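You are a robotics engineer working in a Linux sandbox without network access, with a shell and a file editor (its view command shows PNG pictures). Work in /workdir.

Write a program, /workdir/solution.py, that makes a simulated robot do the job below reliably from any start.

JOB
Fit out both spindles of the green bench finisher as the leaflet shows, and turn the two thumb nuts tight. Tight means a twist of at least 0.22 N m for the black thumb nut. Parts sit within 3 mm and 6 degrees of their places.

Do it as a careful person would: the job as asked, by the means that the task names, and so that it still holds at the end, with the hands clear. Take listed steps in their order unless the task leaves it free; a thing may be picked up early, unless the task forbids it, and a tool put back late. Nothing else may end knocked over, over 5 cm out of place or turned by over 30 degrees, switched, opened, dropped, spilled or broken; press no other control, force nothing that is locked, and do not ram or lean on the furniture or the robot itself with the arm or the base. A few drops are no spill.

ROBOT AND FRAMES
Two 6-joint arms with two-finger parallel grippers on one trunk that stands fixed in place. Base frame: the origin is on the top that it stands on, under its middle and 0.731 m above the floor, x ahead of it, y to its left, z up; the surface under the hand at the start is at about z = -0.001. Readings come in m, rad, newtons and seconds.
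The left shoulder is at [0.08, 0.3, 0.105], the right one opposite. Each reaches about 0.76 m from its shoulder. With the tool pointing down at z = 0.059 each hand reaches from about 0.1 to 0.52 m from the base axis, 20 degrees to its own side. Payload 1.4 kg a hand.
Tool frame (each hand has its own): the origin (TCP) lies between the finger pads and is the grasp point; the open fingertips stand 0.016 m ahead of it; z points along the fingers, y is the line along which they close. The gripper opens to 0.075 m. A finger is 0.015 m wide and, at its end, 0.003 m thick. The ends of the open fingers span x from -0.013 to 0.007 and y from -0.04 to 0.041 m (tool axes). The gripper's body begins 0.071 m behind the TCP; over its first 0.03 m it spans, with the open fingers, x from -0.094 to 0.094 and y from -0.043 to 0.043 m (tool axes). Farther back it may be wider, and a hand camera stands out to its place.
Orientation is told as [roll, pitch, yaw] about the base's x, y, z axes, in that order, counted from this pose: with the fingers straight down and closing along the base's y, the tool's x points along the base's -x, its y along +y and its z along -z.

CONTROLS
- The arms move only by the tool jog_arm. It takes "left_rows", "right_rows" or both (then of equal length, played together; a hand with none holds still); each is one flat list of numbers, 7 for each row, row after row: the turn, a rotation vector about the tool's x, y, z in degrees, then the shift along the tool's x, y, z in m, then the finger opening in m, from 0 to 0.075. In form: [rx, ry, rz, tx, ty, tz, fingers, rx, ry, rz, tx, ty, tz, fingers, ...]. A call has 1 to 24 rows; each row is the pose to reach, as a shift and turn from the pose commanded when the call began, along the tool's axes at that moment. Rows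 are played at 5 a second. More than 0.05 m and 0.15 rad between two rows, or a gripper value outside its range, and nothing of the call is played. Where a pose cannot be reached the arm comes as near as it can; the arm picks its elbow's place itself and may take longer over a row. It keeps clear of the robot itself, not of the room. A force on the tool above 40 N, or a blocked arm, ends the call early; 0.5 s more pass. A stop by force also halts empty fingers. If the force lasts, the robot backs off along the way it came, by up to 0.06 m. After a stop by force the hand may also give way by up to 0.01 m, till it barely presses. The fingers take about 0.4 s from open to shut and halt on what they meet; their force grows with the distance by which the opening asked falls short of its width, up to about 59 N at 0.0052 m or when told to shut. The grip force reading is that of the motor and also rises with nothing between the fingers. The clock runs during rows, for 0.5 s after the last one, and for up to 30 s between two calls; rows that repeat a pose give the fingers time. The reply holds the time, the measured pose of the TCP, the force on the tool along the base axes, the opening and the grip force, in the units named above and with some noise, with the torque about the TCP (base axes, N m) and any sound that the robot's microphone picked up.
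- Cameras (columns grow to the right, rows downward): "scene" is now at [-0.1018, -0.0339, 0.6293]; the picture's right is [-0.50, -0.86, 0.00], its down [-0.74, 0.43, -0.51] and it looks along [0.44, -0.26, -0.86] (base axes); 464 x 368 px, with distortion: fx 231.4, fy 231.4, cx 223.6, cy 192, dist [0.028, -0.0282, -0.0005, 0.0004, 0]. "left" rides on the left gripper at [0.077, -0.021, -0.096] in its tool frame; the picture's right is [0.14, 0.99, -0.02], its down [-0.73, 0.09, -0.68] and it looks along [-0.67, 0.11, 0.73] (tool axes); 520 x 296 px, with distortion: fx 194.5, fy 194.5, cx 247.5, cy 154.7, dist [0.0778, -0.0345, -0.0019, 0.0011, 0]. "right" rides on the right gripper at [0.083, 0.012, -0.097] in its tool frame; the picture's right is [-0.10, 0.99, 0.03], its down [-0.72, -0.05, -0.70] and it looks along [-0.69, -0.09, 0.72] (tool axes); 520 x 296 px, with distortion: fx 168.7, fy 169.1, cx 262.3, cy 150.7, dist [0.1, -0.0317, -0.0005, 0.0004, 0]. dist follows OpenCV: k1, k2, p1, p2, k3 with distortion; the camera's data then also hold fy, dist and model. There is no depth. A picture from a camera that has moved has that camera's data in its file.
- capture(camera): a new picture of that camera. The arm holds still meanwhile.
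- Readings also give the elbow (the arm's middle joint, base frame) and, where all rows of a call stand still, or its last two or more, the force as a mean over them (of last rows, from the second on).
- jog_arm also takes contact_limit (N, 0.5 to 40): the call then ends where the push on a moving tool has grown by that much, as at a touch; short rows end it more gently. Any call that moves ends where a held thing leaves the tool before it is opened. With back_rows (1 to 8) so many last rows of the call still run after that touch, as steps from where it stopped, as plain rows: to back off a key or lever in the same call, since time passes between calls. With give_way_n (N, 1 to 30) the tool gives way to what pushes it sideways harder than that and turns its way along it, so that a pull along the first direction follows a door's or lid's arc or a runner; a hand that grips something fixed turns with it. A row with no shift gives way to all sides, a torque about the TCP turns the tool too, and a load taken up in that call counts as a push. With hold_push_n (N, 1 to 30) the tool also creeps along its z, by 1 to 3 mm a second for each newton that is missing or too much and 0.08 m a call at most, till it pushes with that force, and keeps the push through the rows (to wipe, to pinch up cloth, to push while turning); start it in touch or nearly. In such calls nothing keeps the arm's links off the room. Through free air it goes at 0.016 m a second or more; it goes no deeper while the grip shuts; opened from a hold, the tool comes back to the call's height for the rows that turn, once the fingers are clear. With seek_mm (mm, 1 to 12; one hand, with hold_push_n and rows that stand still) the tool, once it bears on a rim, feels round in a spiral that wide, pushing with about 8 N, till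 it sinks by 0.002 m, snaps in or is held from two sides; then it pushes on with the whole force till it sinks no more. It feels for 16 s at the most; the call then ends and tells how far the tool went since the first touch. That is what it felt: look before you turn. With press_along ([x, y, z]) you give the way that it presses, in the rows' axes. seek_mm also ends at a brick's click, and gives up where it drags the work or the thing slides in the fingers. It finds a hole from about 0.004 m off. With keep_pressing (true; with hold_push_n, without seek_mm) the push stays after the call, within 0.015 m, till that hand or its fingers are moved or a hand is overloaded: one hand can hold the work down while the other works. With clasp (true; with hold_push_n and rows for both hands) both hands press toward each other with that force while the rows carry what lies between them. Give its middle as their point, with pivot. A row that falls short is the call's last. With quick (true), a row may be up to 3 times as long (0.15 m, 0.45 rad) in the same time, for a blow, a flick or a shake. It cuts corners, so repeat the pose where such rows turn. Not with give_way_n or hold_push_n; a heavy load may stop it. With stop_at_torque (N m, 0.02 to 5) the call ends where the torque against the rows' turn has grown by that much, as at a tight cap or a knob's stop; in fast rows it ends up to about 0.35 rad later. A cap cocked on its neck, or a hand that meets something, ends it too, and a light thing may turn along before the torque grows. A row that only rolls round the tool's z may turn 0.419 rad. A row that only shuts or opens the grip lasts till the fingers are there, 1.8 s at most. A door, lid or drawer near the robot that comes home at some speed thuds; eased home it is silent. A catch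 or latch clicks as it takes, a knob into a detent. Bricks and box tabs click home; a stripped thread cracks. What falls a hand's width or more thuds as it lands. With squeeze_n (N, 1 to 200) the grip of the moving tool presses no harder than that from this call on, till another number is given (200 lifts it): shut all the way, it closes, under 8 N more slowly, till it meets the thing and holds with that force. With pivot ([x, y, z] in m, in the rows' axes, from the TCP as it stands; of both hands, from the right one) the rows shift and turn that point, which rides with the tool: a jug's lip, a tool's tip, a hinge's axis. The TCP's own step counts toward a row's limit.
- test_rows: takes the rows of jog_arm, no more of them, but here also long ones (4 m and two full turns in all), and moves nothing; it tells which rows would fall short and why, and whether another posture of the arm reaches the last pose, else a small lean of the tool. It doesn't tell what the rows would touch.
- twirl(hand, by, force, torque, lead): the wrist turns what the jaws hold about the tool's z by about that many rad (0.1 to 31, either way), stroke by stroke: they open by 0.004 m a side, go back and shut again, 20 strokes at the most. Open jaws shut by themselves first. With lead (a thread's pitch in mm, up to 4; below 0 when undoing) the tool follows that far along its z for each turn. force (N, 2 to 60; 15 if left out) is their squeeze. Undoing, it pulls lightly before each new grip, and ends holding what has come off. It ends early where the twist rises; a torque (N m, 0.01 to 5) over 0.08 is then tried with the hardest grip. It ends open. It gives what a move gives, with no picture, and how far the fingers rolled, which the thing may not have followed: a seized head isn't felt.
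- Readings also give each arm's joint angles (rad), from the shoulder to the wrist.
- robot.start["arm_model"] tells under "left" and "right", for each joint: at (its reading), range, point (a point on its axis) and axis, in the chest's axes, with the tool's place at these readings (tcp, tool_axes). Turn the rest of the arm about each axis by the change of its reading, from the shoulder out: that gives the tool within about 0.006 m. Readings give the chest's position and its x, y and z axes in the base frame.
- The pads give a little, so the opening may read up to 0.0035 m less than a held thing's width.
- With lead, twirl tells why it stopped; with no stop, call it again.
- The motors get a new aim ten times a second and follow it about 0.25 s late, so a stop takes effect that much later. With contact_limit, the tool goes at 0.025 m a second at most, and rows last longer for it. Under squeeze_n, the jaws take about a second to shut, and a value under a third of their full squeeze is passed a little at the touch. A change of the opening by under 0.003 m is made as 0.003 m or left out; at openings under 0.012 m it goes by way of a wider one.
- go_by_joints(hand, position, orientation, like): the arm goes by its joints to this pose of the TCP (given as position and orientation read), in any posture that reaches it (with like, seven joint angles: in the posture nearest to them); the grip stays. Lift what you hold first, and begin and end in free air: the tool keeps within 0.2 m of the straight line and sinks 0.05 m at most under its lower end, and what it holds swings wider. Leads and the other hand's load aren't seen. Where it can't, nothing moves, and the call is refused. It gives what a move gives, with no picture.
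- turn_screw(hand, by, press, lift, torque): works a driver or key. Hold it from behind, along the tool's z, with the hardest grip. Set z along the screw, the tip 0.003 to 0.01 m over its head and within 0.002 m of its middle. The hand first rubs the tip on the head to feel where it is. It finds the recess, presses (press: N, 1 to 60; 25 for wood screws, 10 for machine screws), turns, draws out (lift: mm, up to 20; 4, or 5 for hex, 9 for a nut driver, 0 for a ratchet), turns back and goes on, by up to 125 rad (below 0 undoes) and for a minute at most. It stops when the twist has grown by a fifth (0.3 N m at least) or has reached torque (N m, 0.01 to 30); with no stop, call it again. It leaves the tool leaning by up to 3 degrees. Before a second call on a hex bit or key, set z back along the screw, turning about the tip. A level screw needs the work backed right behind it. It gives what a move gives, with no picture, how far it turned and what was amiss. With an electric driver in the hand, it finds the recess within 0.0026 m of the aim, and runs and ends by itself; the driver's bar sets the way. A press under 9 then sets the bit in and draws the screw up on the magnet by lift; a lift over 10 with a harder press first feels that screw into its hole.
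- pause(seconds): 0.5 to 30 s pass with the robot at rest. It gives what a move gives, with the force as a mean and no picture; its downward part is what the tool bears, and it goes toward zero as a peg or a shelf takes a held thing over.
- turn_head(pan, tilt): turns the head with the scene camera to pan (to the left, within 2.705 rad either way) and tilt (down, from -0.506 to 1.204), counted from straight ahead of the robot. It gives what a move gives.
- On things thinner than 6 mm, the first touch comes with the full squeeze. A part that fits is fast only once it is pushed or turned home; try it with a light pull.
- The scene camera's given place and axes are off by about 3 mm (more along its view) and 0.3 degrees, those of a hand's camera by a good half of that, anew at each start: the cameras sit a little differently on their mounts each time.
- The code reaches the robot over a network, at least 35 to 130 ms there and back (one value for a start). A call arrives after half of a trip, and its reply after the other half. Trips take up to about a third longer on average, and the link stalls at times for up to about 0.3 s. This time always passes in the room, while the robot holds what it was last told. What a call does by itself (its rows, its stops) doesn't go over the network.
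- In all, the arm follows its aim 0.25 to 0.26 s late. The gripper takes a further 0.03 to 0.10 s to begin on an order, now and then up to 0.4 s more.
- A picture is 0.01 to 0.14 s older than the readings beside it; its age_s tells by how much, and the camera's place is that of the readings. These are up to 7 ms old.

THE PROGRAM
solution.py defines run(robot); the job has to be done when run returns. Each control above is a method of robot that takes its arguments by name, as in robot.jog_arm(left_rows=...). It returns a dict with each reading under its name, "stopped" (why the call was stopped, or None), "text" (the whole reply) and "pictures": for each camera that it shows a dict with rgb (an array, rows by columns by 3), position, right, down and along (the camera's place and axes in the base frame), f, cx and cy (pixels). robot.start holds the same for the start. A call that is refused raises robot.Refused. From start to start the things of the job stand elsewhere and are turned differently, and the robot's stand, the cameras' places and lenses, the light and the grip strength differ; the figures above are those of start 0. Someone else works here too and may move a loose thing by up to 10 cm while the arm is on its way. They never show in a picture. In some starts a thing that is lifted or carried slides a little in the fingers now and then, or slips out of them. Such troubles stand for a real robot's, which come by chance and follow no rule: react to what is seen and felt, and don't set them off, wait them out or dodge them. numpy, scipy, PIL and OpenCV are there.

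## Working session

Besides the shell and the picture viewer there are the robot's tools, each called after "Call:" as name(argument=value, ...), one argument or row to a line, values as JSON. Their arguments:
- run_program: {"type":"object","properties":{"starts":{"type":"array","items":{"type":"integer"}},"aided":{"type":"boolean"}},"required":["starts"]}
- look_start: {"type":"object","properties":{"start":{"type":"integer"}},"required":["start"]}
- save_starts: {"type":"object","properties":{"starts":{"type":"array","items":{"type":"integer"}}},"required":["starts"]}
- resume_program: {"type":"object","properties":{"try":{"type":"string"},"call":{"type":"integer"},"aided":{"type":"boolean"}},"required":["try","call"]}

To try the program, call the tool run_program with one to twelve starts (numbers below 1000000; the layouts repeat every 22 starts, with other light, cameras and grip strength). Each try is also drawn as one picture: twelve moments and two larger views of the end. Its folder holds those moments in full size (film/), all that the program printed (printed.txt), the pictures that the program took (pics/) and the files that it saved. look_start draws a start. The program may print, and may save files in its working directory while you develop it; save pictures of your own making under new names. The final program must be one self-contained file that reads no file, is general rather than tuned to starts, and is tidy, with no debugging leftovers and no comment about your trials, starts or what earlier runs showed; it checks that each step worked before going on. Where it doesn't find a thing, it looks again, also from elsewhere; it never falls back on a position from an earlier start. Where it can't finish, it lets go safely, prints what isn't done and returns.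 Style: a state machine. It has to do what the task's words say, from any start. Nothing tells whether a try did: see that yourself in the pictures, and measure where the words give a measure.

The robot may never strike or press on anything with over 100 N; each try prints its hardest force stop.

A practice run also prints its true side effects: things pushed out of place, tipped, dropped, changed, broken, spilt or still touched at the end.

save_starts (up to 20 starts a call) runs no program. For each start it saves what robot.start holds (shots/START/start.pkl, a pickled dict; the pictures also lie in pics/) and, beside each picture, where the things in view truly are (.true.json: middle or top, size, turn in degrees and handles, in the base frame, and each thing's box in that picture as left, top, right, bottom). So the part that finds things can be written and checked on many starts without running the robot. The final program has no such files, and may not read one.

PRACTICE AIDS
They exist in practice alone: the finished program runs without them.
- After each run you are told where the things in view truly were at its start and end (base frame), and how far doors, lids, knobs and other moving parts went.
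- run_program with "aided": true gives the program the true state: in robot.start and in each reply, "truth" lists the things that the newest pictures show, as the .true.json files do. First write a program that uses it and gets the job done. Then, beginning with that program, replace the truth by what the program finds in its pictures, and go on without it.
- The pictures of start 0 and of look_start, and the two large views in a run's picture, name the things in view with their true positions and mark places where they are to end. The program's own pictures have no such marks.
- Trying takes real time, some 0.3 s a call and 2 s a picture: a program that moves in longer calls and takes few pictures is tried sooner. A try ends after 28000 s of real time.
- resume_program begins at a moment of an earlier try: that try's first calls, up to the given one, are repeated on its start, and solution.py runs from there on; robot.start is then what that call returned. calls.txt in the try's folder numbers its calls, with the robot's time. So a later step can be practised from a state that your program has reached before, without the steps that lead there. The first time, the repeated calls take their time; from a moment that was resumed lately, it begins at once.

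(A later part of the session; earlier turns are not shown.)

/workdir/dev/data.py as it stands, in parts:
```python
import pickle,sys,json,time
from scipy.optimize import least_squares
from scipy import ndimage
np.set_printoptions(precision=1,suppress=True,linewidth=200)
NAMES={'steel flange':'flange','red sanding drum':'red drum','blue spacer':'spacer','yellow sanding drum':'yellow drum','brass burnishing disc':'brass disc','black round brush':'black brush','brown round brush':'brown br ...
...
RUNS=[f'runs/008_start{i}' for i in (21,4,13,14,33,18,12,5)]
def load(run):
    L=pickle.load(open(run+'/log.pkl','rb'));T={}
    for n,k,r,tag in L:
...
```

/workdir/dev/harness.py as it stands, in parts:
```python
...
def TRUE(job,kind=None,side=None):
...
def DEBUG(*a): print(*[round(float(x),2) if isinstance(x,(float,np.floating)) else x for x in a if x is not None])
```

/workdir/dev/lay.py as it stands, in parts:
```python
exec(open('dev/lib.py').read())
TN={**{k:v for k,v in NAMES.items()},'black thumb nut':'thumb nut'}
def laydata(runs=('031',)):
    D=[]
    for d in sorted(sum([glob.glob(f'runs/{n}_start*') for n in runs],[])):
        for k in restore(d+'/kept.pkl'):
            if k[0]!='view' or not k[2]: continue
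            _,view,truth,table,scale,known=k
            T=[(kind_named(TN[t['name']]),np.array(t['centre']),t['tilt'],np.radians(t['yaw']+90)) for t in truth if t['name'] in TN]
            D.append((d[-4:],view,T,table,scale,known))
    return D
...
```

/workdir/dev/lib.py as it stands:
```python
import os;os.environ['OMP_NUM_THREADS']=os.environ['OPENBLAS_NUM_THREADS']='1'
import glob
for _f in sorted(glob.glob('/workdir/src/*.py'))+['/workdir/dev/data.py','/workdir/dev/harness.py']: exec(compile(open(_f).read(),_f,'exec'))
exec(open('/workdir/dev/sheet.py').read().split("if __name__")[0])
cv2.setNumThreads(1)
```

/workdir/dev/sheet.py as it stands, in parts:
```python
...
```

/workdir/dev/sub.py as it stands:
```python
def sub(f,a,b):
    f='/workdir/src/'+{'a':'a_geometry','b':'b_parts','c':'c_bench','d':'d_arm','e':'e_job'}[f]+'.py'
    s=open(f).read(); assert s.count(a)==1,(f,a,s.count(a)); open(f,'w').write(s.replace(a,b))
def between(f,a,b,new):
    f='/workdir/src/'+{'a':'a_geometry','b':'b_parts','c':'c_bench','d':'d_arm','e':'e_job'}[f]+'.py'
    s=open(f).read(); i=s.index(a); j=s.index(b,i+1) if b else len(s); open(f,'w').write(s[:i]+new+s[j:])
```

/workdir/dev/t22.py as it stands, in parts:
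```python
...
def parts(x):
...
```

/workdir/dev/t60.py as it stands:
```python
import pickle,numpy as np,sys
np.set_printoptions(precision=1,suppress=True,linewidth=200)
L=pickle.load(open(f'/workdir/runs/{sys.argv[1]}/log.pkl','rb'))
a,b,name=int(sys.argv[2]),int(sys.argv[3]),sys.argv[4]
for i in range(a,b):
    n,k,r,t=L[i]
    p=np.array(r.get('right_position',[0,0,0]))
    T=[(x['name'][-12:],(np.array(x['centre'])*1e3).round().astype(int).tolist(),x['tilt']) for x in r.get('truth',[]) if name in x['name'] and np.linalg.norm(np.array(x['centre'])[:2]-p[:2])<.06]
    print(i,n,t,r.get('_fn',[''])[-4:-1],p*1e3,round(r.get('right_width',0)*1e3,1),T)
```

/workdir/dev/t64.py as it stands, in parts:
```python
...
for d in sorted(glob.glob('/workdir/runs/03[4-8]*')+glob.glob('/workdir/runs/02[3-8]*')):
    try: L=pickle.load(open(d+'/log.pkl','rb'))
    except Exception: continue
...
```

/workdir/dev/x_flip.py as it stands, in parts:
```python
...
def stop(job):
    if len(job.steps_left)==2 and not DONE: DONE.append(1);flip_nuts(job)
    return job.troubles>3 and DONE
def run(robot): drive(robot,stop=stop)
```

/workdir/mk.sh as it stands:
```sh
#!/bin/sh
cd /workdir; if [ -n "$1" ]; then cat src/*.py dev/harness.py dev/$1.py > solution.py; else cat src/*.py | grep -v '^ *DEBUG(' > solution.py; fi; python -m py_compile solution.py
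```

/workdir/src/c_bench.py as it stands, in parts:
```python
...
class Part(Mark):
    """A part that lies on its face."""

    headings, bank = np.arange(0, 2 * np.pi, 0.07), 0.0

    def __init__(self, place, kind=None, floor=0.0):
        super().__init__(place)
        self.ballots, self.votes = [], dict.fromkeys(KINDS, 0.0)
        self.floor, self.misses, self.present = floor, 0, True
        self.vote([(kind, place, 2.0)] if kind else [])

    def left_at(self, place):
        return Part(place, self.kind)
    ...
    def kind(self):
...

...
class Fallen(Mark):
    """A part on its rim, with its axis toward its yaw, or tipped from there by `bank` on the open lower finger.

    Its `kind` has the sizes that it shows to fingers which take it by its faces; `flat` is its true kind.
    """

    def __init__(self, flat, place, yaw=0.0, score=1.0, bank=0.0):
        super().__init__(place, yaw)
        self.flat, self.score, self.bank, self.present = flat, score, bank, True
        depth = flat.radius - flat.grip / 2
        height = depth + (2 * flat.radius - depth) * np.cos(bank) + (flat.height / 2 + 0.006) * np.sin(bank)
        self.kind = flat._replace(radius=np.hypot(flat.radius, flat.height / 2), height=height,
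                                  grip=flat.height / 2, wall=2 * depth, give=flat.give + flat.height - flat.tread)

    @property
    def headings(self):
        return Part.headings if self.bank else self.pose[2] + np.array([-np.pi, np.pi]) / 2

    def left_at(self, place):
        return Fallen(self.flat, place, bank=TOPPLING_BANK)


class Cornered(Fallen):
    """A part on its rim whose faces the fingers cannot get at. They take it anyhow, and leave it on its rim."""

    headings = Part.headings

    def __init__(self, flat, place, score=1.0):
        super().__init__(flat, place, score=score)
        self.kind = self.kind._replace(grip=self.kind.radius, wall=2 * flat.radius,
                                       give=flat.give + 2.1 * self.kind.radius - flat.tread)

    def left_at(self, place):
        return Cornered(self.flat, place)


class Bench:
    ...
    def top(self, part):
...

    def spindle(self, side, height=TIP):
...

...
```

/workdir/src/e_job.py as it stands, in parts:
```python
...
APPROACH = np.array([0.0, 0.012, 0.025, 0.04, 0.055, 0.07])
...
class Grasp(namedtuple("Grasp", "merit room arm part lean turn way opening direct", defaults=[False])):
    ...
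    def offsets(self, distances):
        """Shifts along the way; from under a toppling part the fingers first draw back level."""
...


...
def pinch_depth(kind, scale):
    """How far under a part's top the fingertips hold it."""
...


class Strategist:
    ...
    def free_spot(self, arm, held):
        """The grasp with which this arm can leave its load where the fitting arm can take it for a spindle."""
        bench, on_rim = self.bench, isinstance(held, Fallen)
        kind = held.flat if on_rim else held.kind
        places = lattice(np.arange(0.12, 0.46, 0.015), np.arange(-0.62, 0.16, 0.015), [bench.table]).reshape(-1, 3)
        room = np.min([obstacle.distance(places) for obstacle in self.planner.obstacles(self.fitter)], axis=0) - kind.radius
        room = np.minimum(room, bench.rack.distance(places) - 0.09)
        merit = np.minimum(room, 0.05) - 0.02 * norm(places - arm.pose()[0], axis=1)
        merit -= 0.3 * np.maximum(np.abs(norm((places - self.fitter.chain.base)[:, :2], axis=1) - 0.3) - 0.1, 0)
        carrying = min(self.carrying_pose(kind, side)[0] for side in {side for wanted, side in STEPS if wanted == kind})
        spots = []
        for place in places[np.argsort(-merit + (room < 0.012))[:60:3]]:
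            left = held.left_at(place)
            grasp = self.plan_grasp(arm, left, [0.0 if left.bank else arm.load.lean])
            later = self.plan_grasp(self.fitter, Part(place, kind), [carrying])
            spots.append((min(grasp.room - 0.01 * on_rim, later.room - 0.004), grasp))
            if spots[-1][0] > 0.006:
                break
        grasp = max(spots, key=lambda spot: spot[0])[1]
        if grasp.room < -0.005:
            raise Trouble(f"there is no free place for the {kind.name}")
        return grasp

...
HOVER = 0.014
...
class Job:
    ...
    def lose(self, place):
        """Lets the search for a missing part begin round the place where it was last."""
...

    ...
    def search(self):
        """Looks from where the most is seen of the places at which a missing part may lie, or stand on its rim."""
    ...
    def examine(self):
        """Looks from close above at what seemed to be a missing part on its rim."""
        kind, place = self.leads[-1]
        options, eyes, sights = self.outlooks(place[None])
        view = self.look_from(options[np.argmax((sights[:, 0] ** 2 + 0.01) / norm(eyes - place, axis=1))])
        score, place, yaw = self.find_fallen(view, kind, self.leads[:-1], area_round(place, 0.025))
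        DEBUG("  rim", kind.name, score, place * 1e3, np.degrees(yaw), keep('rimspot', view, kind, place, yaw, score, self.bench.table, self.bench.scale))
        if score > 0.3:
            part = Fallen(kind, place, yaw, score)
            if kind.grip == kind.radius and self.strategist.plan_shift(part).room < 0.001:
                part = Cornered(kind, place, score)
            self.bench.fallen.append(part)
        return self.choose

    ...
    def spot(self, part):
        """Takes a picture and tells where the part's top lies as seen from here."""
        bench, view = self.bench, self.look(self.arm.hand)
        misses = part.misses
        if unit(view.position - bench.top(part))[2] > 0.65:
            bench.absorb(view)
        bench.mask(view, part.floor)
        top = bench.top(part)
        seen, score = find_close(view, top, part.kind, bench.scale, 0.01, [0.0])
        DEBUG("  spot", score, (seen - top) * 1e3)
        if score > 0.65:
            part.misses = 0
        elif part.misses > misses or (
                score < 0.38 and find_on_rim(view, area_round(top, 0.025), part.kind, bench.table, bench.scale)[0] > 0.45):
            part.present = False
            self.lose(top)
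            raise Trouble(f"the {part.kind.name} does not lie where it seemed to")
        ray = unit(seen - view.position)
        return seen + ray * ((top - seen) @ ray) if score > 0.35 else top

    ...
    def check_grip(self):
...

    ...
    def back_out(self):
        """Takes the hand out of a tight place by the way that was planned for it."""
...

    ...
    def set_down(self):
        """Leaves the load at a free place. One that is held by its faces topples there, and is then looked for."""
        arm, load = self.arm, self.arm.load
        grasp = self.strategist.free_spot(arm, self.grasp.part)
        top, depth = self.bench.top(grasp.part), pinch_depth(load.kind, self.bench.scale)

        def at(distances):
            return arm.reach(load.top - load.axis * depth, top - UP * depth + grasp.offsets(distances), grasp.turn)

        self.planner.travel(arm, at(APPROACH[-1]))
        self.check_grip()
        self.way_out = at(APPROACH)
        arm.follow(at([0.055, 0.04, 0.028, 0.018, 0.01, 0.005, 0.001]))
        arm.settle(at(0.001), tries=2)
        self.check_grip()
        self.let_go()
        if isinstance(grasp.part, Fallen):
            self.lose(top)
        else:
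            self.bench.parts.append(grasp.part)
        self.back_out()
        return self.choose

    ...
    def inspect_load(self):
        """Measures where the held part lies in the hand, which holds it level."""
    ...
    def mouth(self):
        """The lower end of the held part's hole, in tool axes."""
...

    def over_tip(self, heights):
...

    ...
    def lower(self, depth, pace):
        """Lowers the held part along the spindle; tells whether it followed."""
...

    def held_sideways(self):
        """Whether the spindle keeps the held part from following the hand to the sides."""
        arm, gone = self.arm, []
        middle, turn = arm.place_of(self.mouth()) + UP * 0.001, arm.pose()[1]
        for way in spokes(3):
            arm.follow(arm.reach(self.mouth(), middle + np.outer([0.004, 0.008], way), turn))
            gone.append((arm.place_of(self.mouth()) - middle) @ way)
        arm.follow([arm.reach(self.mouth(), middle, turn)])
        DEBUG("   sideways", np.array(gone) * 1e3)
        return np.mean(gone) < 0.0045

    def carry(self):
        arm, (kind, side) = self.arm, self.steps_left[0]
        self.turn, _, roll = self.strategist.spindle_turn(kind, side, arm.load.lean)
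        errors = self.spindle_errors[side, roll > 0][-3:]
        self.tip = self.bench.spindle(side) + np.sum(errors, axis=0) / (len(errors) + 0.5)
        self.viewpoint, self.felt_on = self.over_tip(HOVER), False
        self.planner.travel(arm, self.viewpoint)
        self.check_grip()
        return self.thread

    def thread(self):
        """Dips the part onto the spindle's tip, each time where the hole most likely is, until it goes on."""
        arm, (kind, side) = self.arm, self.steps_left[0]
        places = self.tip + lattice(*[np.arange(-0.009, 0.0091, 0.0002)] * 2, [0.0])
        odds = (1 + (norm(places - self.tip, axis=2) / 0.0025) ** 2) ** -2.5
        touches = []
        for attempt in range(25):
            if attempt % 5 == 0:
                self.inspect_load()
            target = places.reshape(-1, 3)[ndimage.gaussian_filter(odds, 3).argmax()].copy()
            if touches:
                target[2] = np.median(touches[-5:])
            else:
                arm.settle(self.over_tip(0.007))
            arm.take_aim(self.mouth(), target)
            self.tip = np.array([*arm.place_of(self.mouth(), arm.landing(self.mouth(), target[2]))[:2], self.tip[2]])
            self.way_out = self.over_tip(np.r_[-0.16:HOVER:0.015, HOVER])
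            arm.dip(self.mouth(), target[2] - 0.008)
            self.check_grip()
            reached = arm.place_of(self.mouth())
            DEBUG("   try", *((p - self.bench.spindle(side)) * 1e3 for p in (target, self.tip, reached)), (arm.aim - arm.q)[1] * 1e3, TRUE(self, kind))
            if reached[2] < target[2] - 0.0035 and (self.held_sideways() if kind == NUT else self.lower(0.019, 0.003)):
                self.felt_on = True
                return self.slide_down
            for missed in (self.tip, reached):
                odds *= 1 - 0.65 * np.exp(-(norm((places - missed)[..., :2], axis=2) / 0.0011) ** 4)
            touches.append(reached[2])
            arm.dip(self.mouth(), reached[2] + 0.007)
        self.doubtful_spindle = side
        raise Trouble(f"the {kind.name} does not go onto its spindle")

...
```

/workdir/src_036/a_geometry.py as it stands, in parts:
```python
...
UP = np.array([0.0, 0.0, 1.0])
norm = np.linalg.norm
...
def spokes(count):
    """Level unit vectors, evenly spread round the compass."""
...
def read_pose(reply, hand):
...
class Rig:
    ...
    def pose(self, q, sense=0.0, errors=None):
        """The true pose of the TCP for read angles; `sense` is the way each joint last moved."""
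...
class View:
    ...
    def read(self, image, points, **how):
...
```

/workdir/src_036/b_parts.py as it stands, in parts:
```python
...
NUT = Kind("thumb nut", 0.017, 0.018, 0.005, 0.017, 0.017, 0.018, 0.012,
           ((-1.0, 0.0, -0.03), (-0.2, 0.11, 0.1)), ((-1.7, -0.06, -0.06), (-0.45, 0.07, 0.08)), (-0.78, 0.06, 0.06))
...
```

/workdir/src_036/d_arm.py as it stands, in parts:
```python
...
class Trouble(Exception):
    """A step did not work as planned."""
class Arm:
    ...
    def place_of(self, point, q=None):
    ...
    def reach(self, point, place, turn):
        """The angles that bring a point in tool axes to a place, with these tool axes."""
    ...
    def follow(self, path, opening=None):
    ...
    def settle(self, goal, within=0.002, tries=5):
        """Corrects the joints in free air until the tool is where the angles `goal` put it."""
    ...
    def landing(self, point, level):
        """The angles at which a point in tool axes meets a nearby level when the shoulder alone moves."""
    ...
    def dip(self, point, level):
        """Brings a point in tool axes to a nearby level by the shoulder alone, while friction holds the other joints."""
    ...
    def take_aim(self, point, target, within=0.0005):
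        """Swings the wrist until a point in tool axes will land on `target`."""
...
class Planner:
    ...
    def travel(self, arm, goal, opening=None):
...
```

```bash
cd /workdir; python dev/t60.py 039_start3005 772 788 nut | cut -c1-170; cat > dev/t65.py <<'E'
import glob,re,numpy as np
from collections import defaultdict
R=defaultdict(list)
for f in sorted(glob.glob('runs/02[5-8]_start*/out.txt')+glob.glob('runs/03[679]_start*/out.txt')):
    k=None
    for l in open(f):
        m=re.search(r'plan ([a-z ]+) \[.*\] right (\S+)',l)
        if m: k,lean=m[1],float(m[2])
        if l.startswith('  load') and k:
            a,b=[np.array(x.split(),float) for x in re.findall(r'\[([^\]]*)\]',l)]
            R[k].append((b-a)@[-np.sin(lean),0,-np.cos(lean)]);k=None
for k,v in R.items(): print(k,len(v),np.percentile(v,[0,5,50,95,100]).round(1))
print(np.sort(R['thumb nut']).round().tolist())
E
python dev/t65.py
```

```text
772 jog_arm thread ['take_aim', 'nudge', 'command'] [ 384.2 -230.4  232.3] 34.5 [('ck thumb nut', [385, -229, 219], 1)]
773 jog_arm thread ['take_aim', 'nudge', 'command'] [ 385.  -230.5  232.4] 34.5 [('ck thumb nut', [386, -229, 219], 0)]
774 jog_arm thread ['dip', 'follow', 'command'] [ 388.7 -231.   223.9] 34.5 [('ck thumb nut', [389, -229, 212], 3)]
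775 jog_arm thread ['held_sideways', 'follow', 'command'] [ 389.2 -229.5  224.4] 34.5 [('ck thumb nut', [389, -229, 212], 5)]
776 jog_arm thread ['held_sideways', 'follow', 'command'] [ 387.3 -228.3  222.3] 34.5 [('ck thumb nut', [388, -229, 209], 3)]
777 jog_arm thread ['held_sideways', 'follow', 'command'] [ 386.1 -233.   225.5] 34.5 [('ck thumb nut', [387, -231, 212], 2)]
778 jog_arm thread ['held_sideways', 'follow', 'command'] [ 392.8 -230.3  225.2] 34.5 [('ck thumb nut', [394, -230, 212], 3)]
779 jog_arm slide_down ['lower', 'follow', 'command'] [ 389.  -229.7  225.2] 34.5 [('ck thumb nut', [391, -230, 213], 1)]
780 jog_arm slide_down ['slide_down', 'let_go', 'grip'] [ 388.4 -230.4  221.5] 48.3 []
781 jog_arm slide_down ['back_out', 'follow', 'command'] [ 388.2 -230.5  239. ] 48.3 []
782 jog_arm verify ['travel', 'follow', 'command'] [ 388.7 -230.7  239.6] 48.3 []
783 capture verify ['run', 'drive', 'verify'] [0. 0. 0.] 0.0 []
784 jog_arm run_nut_down ['travel', 'follow', 'command'] [ 356.7 -226.   254.8] 48.3 []
785 jog_arm run_nut_down ['travel', 'follow', 'command'] [ 386.6 -228.5  246.2] 48.3 []
786 jog_arm run_nut_down ['run_nut_down', 'follow', 'command'] [ 388.8 -230.9  209.7] 48.3 []
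787 jog_arm run_nut_down ['run_nut_down', 'grip_nut', 'grip'] [ 390.  -231.3  210.4] 9.9 []
flange 120 [-8.  -6.  -1.9  0.1  0.1]
black brush 31 [-4.1 -2.  -0.   0.   0.1]
red drum 31 [-4.  -2.   0.   0.1  2.1]
mop 30 [-10.   -8.1  -6.   -2.   -2. ]
spacer 90 [-8.  -5.1 -0.1  0.1  0.1]
yellow drum 30 [-6.  -6.  -2.   0.1  0.1]
brown brush 39 [-10.   -6.1  -2.    0.    0.1]
brass disc 33 [-4.  -2.8 -0.1  0.   0.1]
thumb nut 61 [-10.  -8.  -0.   2.   4.]
[-10.0, -10.0, -8.0, -8.0, -4.0, -2.0, -2.0, -2.0, -2.0, -2.0, -2.0, -2.0, -0.0, -0.0, -0.0, -0.0, -0.0, -0.0, -0.0, -0.0, -0.0, -0.0, -0.0, -0.0, -0.0, -0.0, -0.0, -0.0, -0.0, -0.0, -0.0, -0.0, -0.0, -0.0, -0.0, -0.0, -0.0, 0.0, 0.0, 0.0, 0.0, 0.0, 0.0, 0.0, 0.0, 0.0, 0.0, 0.0, 0.0, 0.0, 0.0, 0.0, 0.0, 0.0, 0.0, 2.0, 2.0, 2.0, 2.0, 2.0, 4.0]
```

```bash
cd /workdir; python dev/t60.py 039_start3005 815 846 nut | cut -c1-170; python dev/t60.py 039_start3004 640 672 nut | cut -c1-170
```

```text
815 jog_arm thread ['settle', 'nudge', 'command'] [ 388.4 -226.1  244.7] 34.8 [('ck thumb nut', [389, -229, 229], 179)]
816 jog_arm thread ['take_aim', 'nudge', 'command'] [ 386.8 -226.1  244.2] 34.8 [('ck thumb nut', [387, -229, 229], 180)]
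817 jog_arm thread ['dip', 'follow', 'command'] [ 394.4 -226.9  227.2] 34.8 [('ck thumb nut', [394, -229, 212], 176)]
818 jog_arm thread ['held_sideways', 'follow', 'command'] [ 404.4 -227.7  226.8] 34.8 [('ck thumb nut', [404, -230, 212], 176)]
819 jog_arm thread ['held_sideways', 'follow', 'command'] [ 393.1 -221.2  227.7] 34.8 [('ck thumb nut', [393, -224, 212], 176)]
820 jog_arm thread ['held_sideways', 'follow', 'command'] [ 391.8 -233.7  228. ] 34.8 [('ck thumb nut', [391, -235, 213], 177)]
821 jog_arm thread ['held_sideways', 'follow', 'command'] [ 394.6 -228.6  227.4] 34.8 [('ck thumb nut', [394, -231, 212], 176)]
822 jog_arm thread ['dip', 'follow', 'command'] [ 393.6 -228.5  232.7] 34.8 [('ck thumb nut', [393, -231, 217], 177)]
823 jog_arm thread ['take_aim', 'nudge', 'command'] [ 392.9 -228.   234.6] 34.8 [('ck thumb nut', [392, -231, 219], 177)]
824 jog_arm thread ['take_aim', 'nudge', 'command'] [ 392.8 -226.2  236.2] 34.8 [('ck thumb nut', [393, -229, 220], 177)]
825 jog_arm thread ['take_aim', 'nudge', 'command'] [ 392.8 -226.1  236.2] 34.8 [('ck thumb nut', [393, -229, 220], 177)]
826 jog_arm thread ['take_aim', 'nudge', 'command'] [ 392.8 -226.   236.3] 34.8 [('ck thumb nut', [393, -229, 220], 177)]
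827 jog_arm thread ['take_aim', 'nudge', 'command'] [ 392.8 -226.   236.3] 34.8 [('ck thumb nut', [393, -229, 220], 177)]
828 jog_arm thread ['take_aim', 'nudge', 'command'] [ 392.8 -226.   236.3] 34.8 [('ck thumb nut', [393, -229, 220], 177)]
829 jog_arm thread ['dip', 'follow', 'command'] [ 399.5 -223.7  227. ] 34.8 [('ck thumb nut', [398, -226, 212], 175)]
830 jog_arm thread ['dip', 'follow', 'command'] [ 397.4 -223.4  232.1] 34.8 [('ck thumb nut', [397, -226, 217], 176)]
831 jog_arm thread ['take_aim', 'nudge', 'command'] [ 397.2 -224.5  231.4] 34.8 [('ck thumb nut', [397, -227, 216], 176)]
832 jog_arm thread ['take_aim', 'nudge', 'command'] [ 397.4 -225.7  230.5] 34.8 [('ck thumb nut', [397, -228, 215], 176)]
833 jog_arm thread ['take_aim', 'nudge', 'command'] [ 397.6 -227.   229.7] 34.8 [('ck thumb nut', [397, -229, 214], 176)]
834 jog_arm thread ['take_aim', 'nudge', 'command'] [ 397.5 -226.5  229.8] 34.8 [('ck thumb nut', [397, -229, 214], 176)]
835 jog_arm thread ['take_aim', 'nudge', 'command'] [ 397.5 -226.5  229.8] 34.8 [('ck thumb nut', [397, -229, 214], 176)]
836 jog_arm thread ['take_aim', 'nudge', 'command'] [ 397.5 -226.5  229.8] 34.8 [('ck thumb nut', [397, -229, 214], 176)]
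837 jog_arm thread ['dip', 'follow', 'command'] [ 400.7 -223.6  226.4] 34.8 [('ck thumb nut', [400, -226, 212], 175)]
838 jog_arm thread ['dip', 'follow', 'command'] [ 398.6 -223.5  232.1] 34.8 [('ck thumb nut', [398, -226, 216], 175)]
839 jog_arm thread ['take_aim', 'nudge', 'command'] [ 398.3 -224.5  231.4] 34.8 [('ck thumb nut', [398, -227, 216], 175)]
840 jog_arm thread ['take_aim', 'nudge', 'command'] [ 398.5 -226.6  229.7] 34.8 [('ck thumb nut', [398, -229, 214], 175)]
841 jog_arm thread ['take_aim', 'nudge', 'command'] [ 398.5 -226.7  229.7] 34.8 [('ck thumb nut', [398, -229, 214], 175)]
842 jog_arm thread ['take_aim', 'nudge', 'command'] [ 398.5 -226.7  229.7] 34.8 [('ck thumb nut', [398, -229, 214], 175)]
843 jog_arm thread ['take_aim', 'nudge', 'command'] [ 398.5 -226.7  229.7] 34.8 [('ck thumb nut', [398, -229, 214], 175)]
844 jog_arm thread ['take_aim', 'nudge', 'command'] [ 398.5 -226.7  229.7] 34.8 [('ck thumb nut', [398, -229, 214], 175)]
845 jog_arm thread ['dip', 'follow', 'command'] [ 401.2 -226.   226.3] 34.8 [('ck thumb nut', [400, -228, 212], 174)]
640 jog_arm thread ['take_aim', 'nudge', 'command'] [376.9 -97.  229. ] 33.4 [('ck thumb nut', [377, -99, 217], 177)]
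641 jog_arm thread ['take_aim', 'nudge', 'command'] [375.1 -97.2 230.4] 33.4 [('ck thumb nut', [375, -100, 218], 177)]
642 jog_arm thread ['dip', 'follow', 'command'] [378.4 -95.1 219.5] 33.4 [('ck thumb nut', [378, -98, 209], 175)]
643 jog_arm thread ['held_sideways', 'follow', 'command'] [386.7 -94.3 219.2] 33.4 [('ck thumb nut', [385, -95, 208], 175)]
644 jog_arm thread ['held_sideways', 'follow', 'command'] [377.4 -89.4 220.5] 33.4 [('ck thumb nut', [377, -92, 209], 175)]
645 jog_arm thread ['held_sideways', 'follow', 'command'] [ 377.  -101.1  218.5] 33.4 [('ck thumb nut', [376, -101, 207], 176)]
646 jog_arm thread ['held_sideways', 'follow', 'command'] [379.  -97.5 219.2] 33.4 [('ck thumb nut', [378, -100, 208], 175)]
647 jog_arm thread ['dip', 'follow', 'command'] [377.5 -97.8 223. ] 33.4 [('ck thumb nut', [377, -100, 211], 175)]
648 jog_arm thread ['take_aim', 'nudge', 'command'] [377.5 -97.8 223. ] 33.4 [('ck thumb nut', [377, -100, 211], 175)]
649 jog_arm thread ['take_aim', 'nudge', 'command'] [377.5 -97.8 223. ] 33.4 [('ck thumb nut', [377, -100, 211], 175)]
650 jog_arm thread ['take_aim', 'nudge', 'command'] [377.5 -97.8 223. ] 33.4 [('ck thumb nut', [377, -100, 211], 175)]
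651 jog_arm thread ['take_aim', 'nudge', 'command'] [377.5 -97.8 223. ] 33.4 [('ck thumb nut', [377, -100, 211], 175)]
652 jog_arm thread ['take_aim', 'nudge', 'command'] [377.5 -97.8 223. ] 33.4 [('ck thumb nut', [377, -100, 211], 175)]
653 jog_arm thread ['take_aim', 'nudge', 'command'] [377.5 -97.8 223. ] 33.4 [('ck thumb nut', [377, -100, 211], 175)]
654 jog_arm thread ['dip', 'follow', 'command'] [379.1 -96.8 218.8] 33.4 [('ck thumb nut', [378, -99, 208], 174)]
655 jog_arm thread ['dip', 'follow', 'command'] [378.  -97.2 222.5] 33.4 [('ck thumb nut', [377, -99, 211], 175)]
656 jog_arm thread ['take_aim', 'nudge', 'command'] [378.  -97.2 222.5] 33.4 [('ck thumb nut', [377, -99, 211], 175)]
657 jog_arm thread ['take_aim', 'nudge', 'command'] [378.  -97.2 222.5] 33.4 [('ck thumb nut', [377, -99, 211], 175)]
658 jog_arm thread ['take_aim', 'nudge', 'command'] [378.  -97.2 222.5] 33.4 [('ck thumb nut', [377, -99, 211], 175)]
659 jog_arm thread ['take_aim', 'nudge', 'command'] [378.  -97.2 222.5] 33.4 [('ck thumb nut', [377, -99, 211], 175)]
660 jog_arm thread ['take_aim', 'nudge', 'command'] [378.  -97.2 222.5] 33.3 [('ck thumb nut', [377, -99, 211], 175)]
661 jog_arm thread ['take_aim', 'nudge', 'command'] [378.  -97.2 222.5] 33.3 [('ck thumb nut', [377, -99, 211], 175)]
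662 jog_arm thread ['dip', 'follow', 'command'] [379.5 -96.7 218.3] 33.3 [('ck thumb nut', [378, -99, 208], 173)]
663 jog_arm thread ['dip', 'follow', 'command'] [379.2 -97.1 220. ] 33.3 [('ck thumb nut', [378, -99, 208], 173)]
664 jog_arm thread ['take_aim', 'nudge', 'command'] [379.2 -97.1 220. ] 33.3 [('ck thumb nut', [378, -99, 208], 173)]
665 jog_arm thread ['take_aim', 'nudge', 'command'] [379.2 -97.1 220. ] 33.3 [('ck thumb nut', [378, -99, 208], 173)]
666 jog_arm thread ['take_aim', 'nudge', 'command'] [379.2 -97.1 220. ] 33.3 [('ck thumb nut', [378, -99, 208], 173)]
667 jog_arm thread ['take_aim', 'nudge', 'command'] [379.2 -97.1 220. ] 33.3 [('ck thumb nut', [378, -99, 208], 173)]
668 jog_arm thread ['take_aim', 'nudge', 'command'] [379.2 -97.1 220. ] 33.3 [('ck thumb nut', [378, -99, 208], 173)]
669 jog_arm thread ['take_aim', 'nudge', 'command'] [379.2 -97.1 220. ] 33.3 [('ck thumb nut', [378, -99, 208], 173)]
670 jog_arm thread ['dip', 'follow', 'command'] [379.5 -96.6 218.3] 33.3 [('ck thumb nut', [378, -99, 208], 173)]
671 jog_arm thread ['dip', 'follow', 'command'] [378.4 -97.  222.2] 33.3 [('ck thumb nut', [378, -99, 211], 174)]
```

```bash
cd /workdir; ls start0 start0/pics; python - <<'E'
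import json,glob
f=glob.glob('/workdir/shots/0/pics/*scene*.true.json')[0];j=json.load(open(f))
print(type(j), j.keys() if isinstance(j,dict) else '')
for x in (j if isinstance(j,list) else j['things']):
    if 'nut' in x['name'] or 'mop' in x['name'] or 'finish' in x['name']: print(x)
E
```

```text
start0:
pics

start0/pics:
000_left.json
000_left.png
000_right.json
000_right.png
000_scene.json
000_scene.png
<class 'dict'> dict_keys(['time_s', 'things'])
{'name': 'white felt mop', 'centre': [0.508, -0.001, 0.009], 'size': [0.052, 0.052, 0.019], 'yaw': -24.0, 'tilt': 0, 'foot_top_z': [-0.001, 0.019], 'box': [116, 148, 133, 163]}
{'name': 'black thumb nut', 'centre': [0.226, -0.015, 0.008], 'size': [0.033, 0.033, 0.017], 'yaw': -64.0, 'tilt': 0, 'foot_top_z': [-0.001, 0.017], 'box': [154, 213, 166, 225]}
{'name': 'black thumb nut', 'centre': [0.393, -0.458, 0.008], 'size': [0.033, 0.033, 0.017], 'yaw': 162.0, 'tilt': 0, 'foot_top_z': [-0.001, 0.017]}
```

View /workdir/start0/pics/000_scene.png

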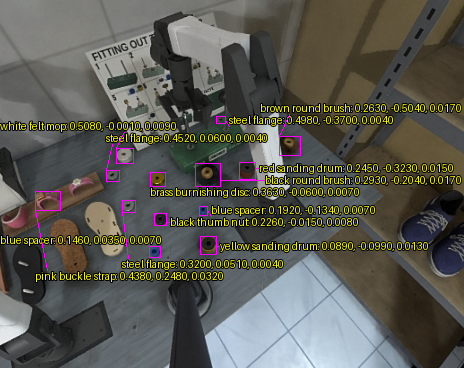

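```bash
cd /workdir; cat > dev/t66.py <<'E'
exec(open('dev/lib.py').read())
out=[]
for d in sorted(sum([glob.glob(f'runs/{n}_start*') for n in sys.argv[1:]],[])):
    L=pickle.load(open(d+'/log.pkl','rb'));P=[];prev=None
    for i,(n,k,r,t) in enumerate(L):
        if n!='jog_arm': continue
        p,R=read_pose(r,'right');p=p+R@[-.004,0,.02]
        z=[round(x['centre'][2]*1e3) for x in r.get('truth',[]) if 'nut' in x['name'] and norm(np.array(x['centre'])-p)<.04]
        if 'held_sideways' in r['_fn']: P.append((p,z))
        elif P:
            out.append((d[-9:],[round(norm((a-prev[0])[:2])*1e3,1) for a,_ in P],[round((a-prev[0])[2]*1e3) for a,_ in P],sum([prev[1]]+[b for _,b in P]+[z],[])));P=[]
        else: prev=p,z
for o in sorted(out,key=lambda o:-max(o[1]))[:30]: print(str(o).replace('np.float64','').replace('(','').replace(')',''))
print(len(out))
E
python dev/t66.py 023 025 026 036 037 039
```

```text
Traceback (most recent call last):
  File "/workdir/dev/t66.py", line 4, in <module>
    L=pickle.load(open(d+'/log.pkl','rb'));P=[];prev=None
                  ~~~~^^^^^^^^^^^^^^^^^^^
FileNotFoundError: [Errno 2] No such file or directory: 'runs/023_start0/log.pkl'
```

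```bash
cd /workdir; ls runs/*/log.pkl | cut -c6-8 | uniq -c | tr '\n' ' '; python dev/t66.py 025 026 036 037 039
```

```text
      1 004       1 005       1 006       3 007       9 008       1 009       1 010       1 011       1 012       1 013       1 014       1 015       1 016       1 017       1 018       1 019      10 020       8 031       4 032       6 033       6 034       6 035       7 036       1 037       4 038       2 039 Traceback (most recent call last):
  File "/workdir/dev/t66.py", line 4, in <module>
    L=pickle.load(open(d+'/log.pkl','rb'));P=[];prev=None
                  ~~~~^^^^^^^^^^^^^^^^^^^
FileNotFoundError: [Errno 2] No such file or directory: 'runs/025_start23/log.pkl'
```

```bash
cd /workdir; python dev/t66.py 036 037 039
```

```text
'start3005', [10.0, 5.9, 7.2, 1.6], [0, 1, 1, 0], [212, 212, 212, 213, 212, 217]
'start3004', [5.0, 9.5, 7.2, 2.1], [-1, -2, -2, -3], [211, 210, 209, 209, 209, 215]
'start3005', [9.1, 4.4, 7.0, 2.2], [-1, 0, 0, 0], [213, 213, 214, 213, 213, 216]
'start3004', [6.4, 6.2, 8.9, 2.2], [-2, -2, -3, -1], [212, 211, 210, 209, 211, 216]
'start3004', [8.4, 5.9, 6.2, 2.5], [0, 1, -1, 0], [209, 208, 209, 207, 208, 211]
'start3005', [1.6, 2.9, 3.1, 4.2], [0, -2, 2, 1], [212, 212, 209, 212, 212, 213]
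'start3004', [0.7, 3.0, 0.3, 2.1], [0, 6, 1, 0], [202, 202, 206, 202, 202, 200]
'start3004', [2.0, 1.0, 2.8, 0.3], [-1, -1, 1, -1], [203, 201, 200, 203, 202, 199]
'start3014', [2.1, 1.1, 2.7, 0.7], [0, 1, 2, 0], [195, 195, 195, 196, 195, 195]
'start3017', [1.0, 1.8, 2.6, 1.1], [0, 1, 2, 0], [205, 205, 205, 207, 206, 206]
'start3005', [0.1, 1.1, 2.4, 0.7], [1, 1, 3, 1], []
'start3017', [0.4, 0.8, 2.2, 0.3], [0, 1, 0, 1], [206, 206, 206, 206, 206, 206]
'start3011', [2.2, 0.6, 1.7, 0.3], [0, 0, 0, 0], [206, 206, 206, 206, 206, 206]
'start3015', [1.6, 1.4, 2.1, 0.9], [1, 1, -1, 0], [183, 183, 184, 182, 182, 182]
'start3014', [1.0, 1.5, 2.0, 1.2], [0, 1, 0, 0], [196, 197, 196, 196, 196, 196]
'start3015', [1.6, 0.9, 1.8, 0.6], [0, 0, 0, 0], [181, 181, 181, 181, 181, 181]
'start3005', [0.7, 1.3, 1.8, 0.2], [0, 0, 1, 1], [207, 207, 207, 207, 207, 206]
'start3018', [1.4, 1.1, 1.4, 0.3], [0, 0, -1, 0], [188, 188, 188, 188, 188, 188]
'start3018', [0.5, 1.1, 0.7, 1.3], [0, 0, 0, 0], [188, 187, 187, 187, 187, 187]
'start3011', [0.7, 0.8, 1.2, 0.7], [0, 0, 1, 0], [207, 207, 207, 207, 207, 207]
20
```

```bash
cd /workdir; cat > /tmp/e5.py <<'E'
exec(open('/workdir/dev/sub.py').read())
between('e','    def held_sideways(self):','    def carry(self):','''    def held_sideways(self):
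        """Wiggles the held part under a light push; tells whether the spindle keeps it from following to the sides."""
        arm, turn = self.arm, self.arm.pose()[1]
        places = arm.place_of(self.mouth())[None]
        for way in [*spokes(3), 0 * UP]:
            middle = np.array([*places[0, :2], places[:, 2].min() - 0.001])
            arm.follow(arm.reach(self.mouth(), middle + np.outer([0.004, 0.008], way), turn))
            places = np.vstack([places, arm.place_of(self.mouth())])
        DEBUG("   sideways", norm((places - places[0])[1:, :2], axis=1) * 1e3, (places - places[0])[1:, 2] * 1e3, TRUE(self, NUT))
        return norm((places - places[0])[:, :2], axis=1).max() < 0.004

''')
between('e','''        touches = []
''','        self.doubtful_spindle = side\n        raise','''        touches = []
        for attempt in range(20):
            if attempt % 4 == 0:
                self.inspect_load()
            target = places.reshape(-1, 3)[ndimage.gaussian_filter(odds, 3).argmax()].copy()
            target[2] = np.median(touches[-5:] or target[2])
            arm.settle(self.over_tip(0.007 + max(target[2] - self.tip[2], 0)))
            arm.take_aim(self.mouth(), target)
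            self.tip = np.array([*arm.place_of(self.mouth(), arm.landing(self.mouth(), target[2]))[:2], self.tip[2]])
            self.way_out = self.over_tip(np.r_[-0.16:HOVER:0.015, HOVER])
            arm.dip(self.mouth(), target[2] - 0.008)
            self.check_grip()
            reached = arm.place_of(self.mouth())
            DEBUG("   try", *((p - self.bench.spindle(side)) * 1e3 for p in (target, self.tip, reached)), (arm.aim - arm.q)[1] * 1e3, TRUE(self, kind))
            if reached[2] < target[2] - 0.0035 and (self.held_sideways() if kind == NUT else self.lower(0.019, 0.003)):
                self.felt_on = True
                return self.slide_down
            for missed in (self.tip, reached):
                odds *= 1 - 0.65 * np.exp(-(norm((places - missed)[..., :2], axis=2) / 0.0011) ** 4)
            touches.append(reached[2])
            self.back_out()
            self.tip[:2] = target[:2]
''')
sub('e','''        if score > 0.3:
            arm.load = arm.load._replace(''','''        if score > 0.3:
            if arm.load.kind == NUT and top[2] < arm.place_of(arm.load.top)[2] - 0.005:
                self.grasp = self.grasp._replace(part=Inverted(NUT, top))
                raise Trouble("the thumb nut's knob is under its collar")
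            arm.load = arm.load._replace(''')
sub('c','''    """A part that lies on its face."""

    headings, bank = np.arange(0, 2 * np.pi, 0.07), 0.0
''','''    """A part that lies on its face. The hand has one of its `headings`, its `bank`, and leaves it at its `lean`, if any."""

    headings, bank, lean = np.arange(0, 2 * np.pi, 0.07), 0.0, None
''')
sub('c','''`flat` is its true kind.
    """

''','''`flat` is its true kind.
    """

    lean = 0.0

''')
sub('c','''    headings = Part.headings

''','''    headings, lean = Part.headings, None

''')
sub('c','''        return Cornered(self.flat, place)
''','''        return type(self)(self.flat, place)


class Inverted(Cornered):
    """A part that is held upside down. The hand leans over to stand it on its rim, from where it is toppled anew."""

    lean = 0.8
''')
sub('e','[0.0 if left.bank else arm.load.lean]','[arm.load.lean if left.lean is None else left.lean]')
between('e','''        top, depth = self.bench.top(grasp.part), pinch_depth(load.kind''','''        self.planner.travel(arm, at(APPROACH[-1]))
''','''        held = load.top - load.axis * pinch_depth(load.kind, self.bench.scale)
        place = self.bench.top(grasp.part) - UP * pinch_depth(grasp.part.kind, self.bench.scale)

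        def at(distances):
            return arm.reach(held, place + grasp.offsets(distances), grasp.turn)

''')
sub('e','''            self.lose(top)
        else:
            self.bench.parts.append(grasp.part)''','''            self.lose(place)
        else:
            self.bench.parts.append(grasp.part)''')
E
python /tmp/e5.py; sed -i 's/return job.troubles>3 and DONE/return job.troubles>8 and DONE/' dev/x_flip.py; ./mk.sh x_flip
```

```text
(no output)
```

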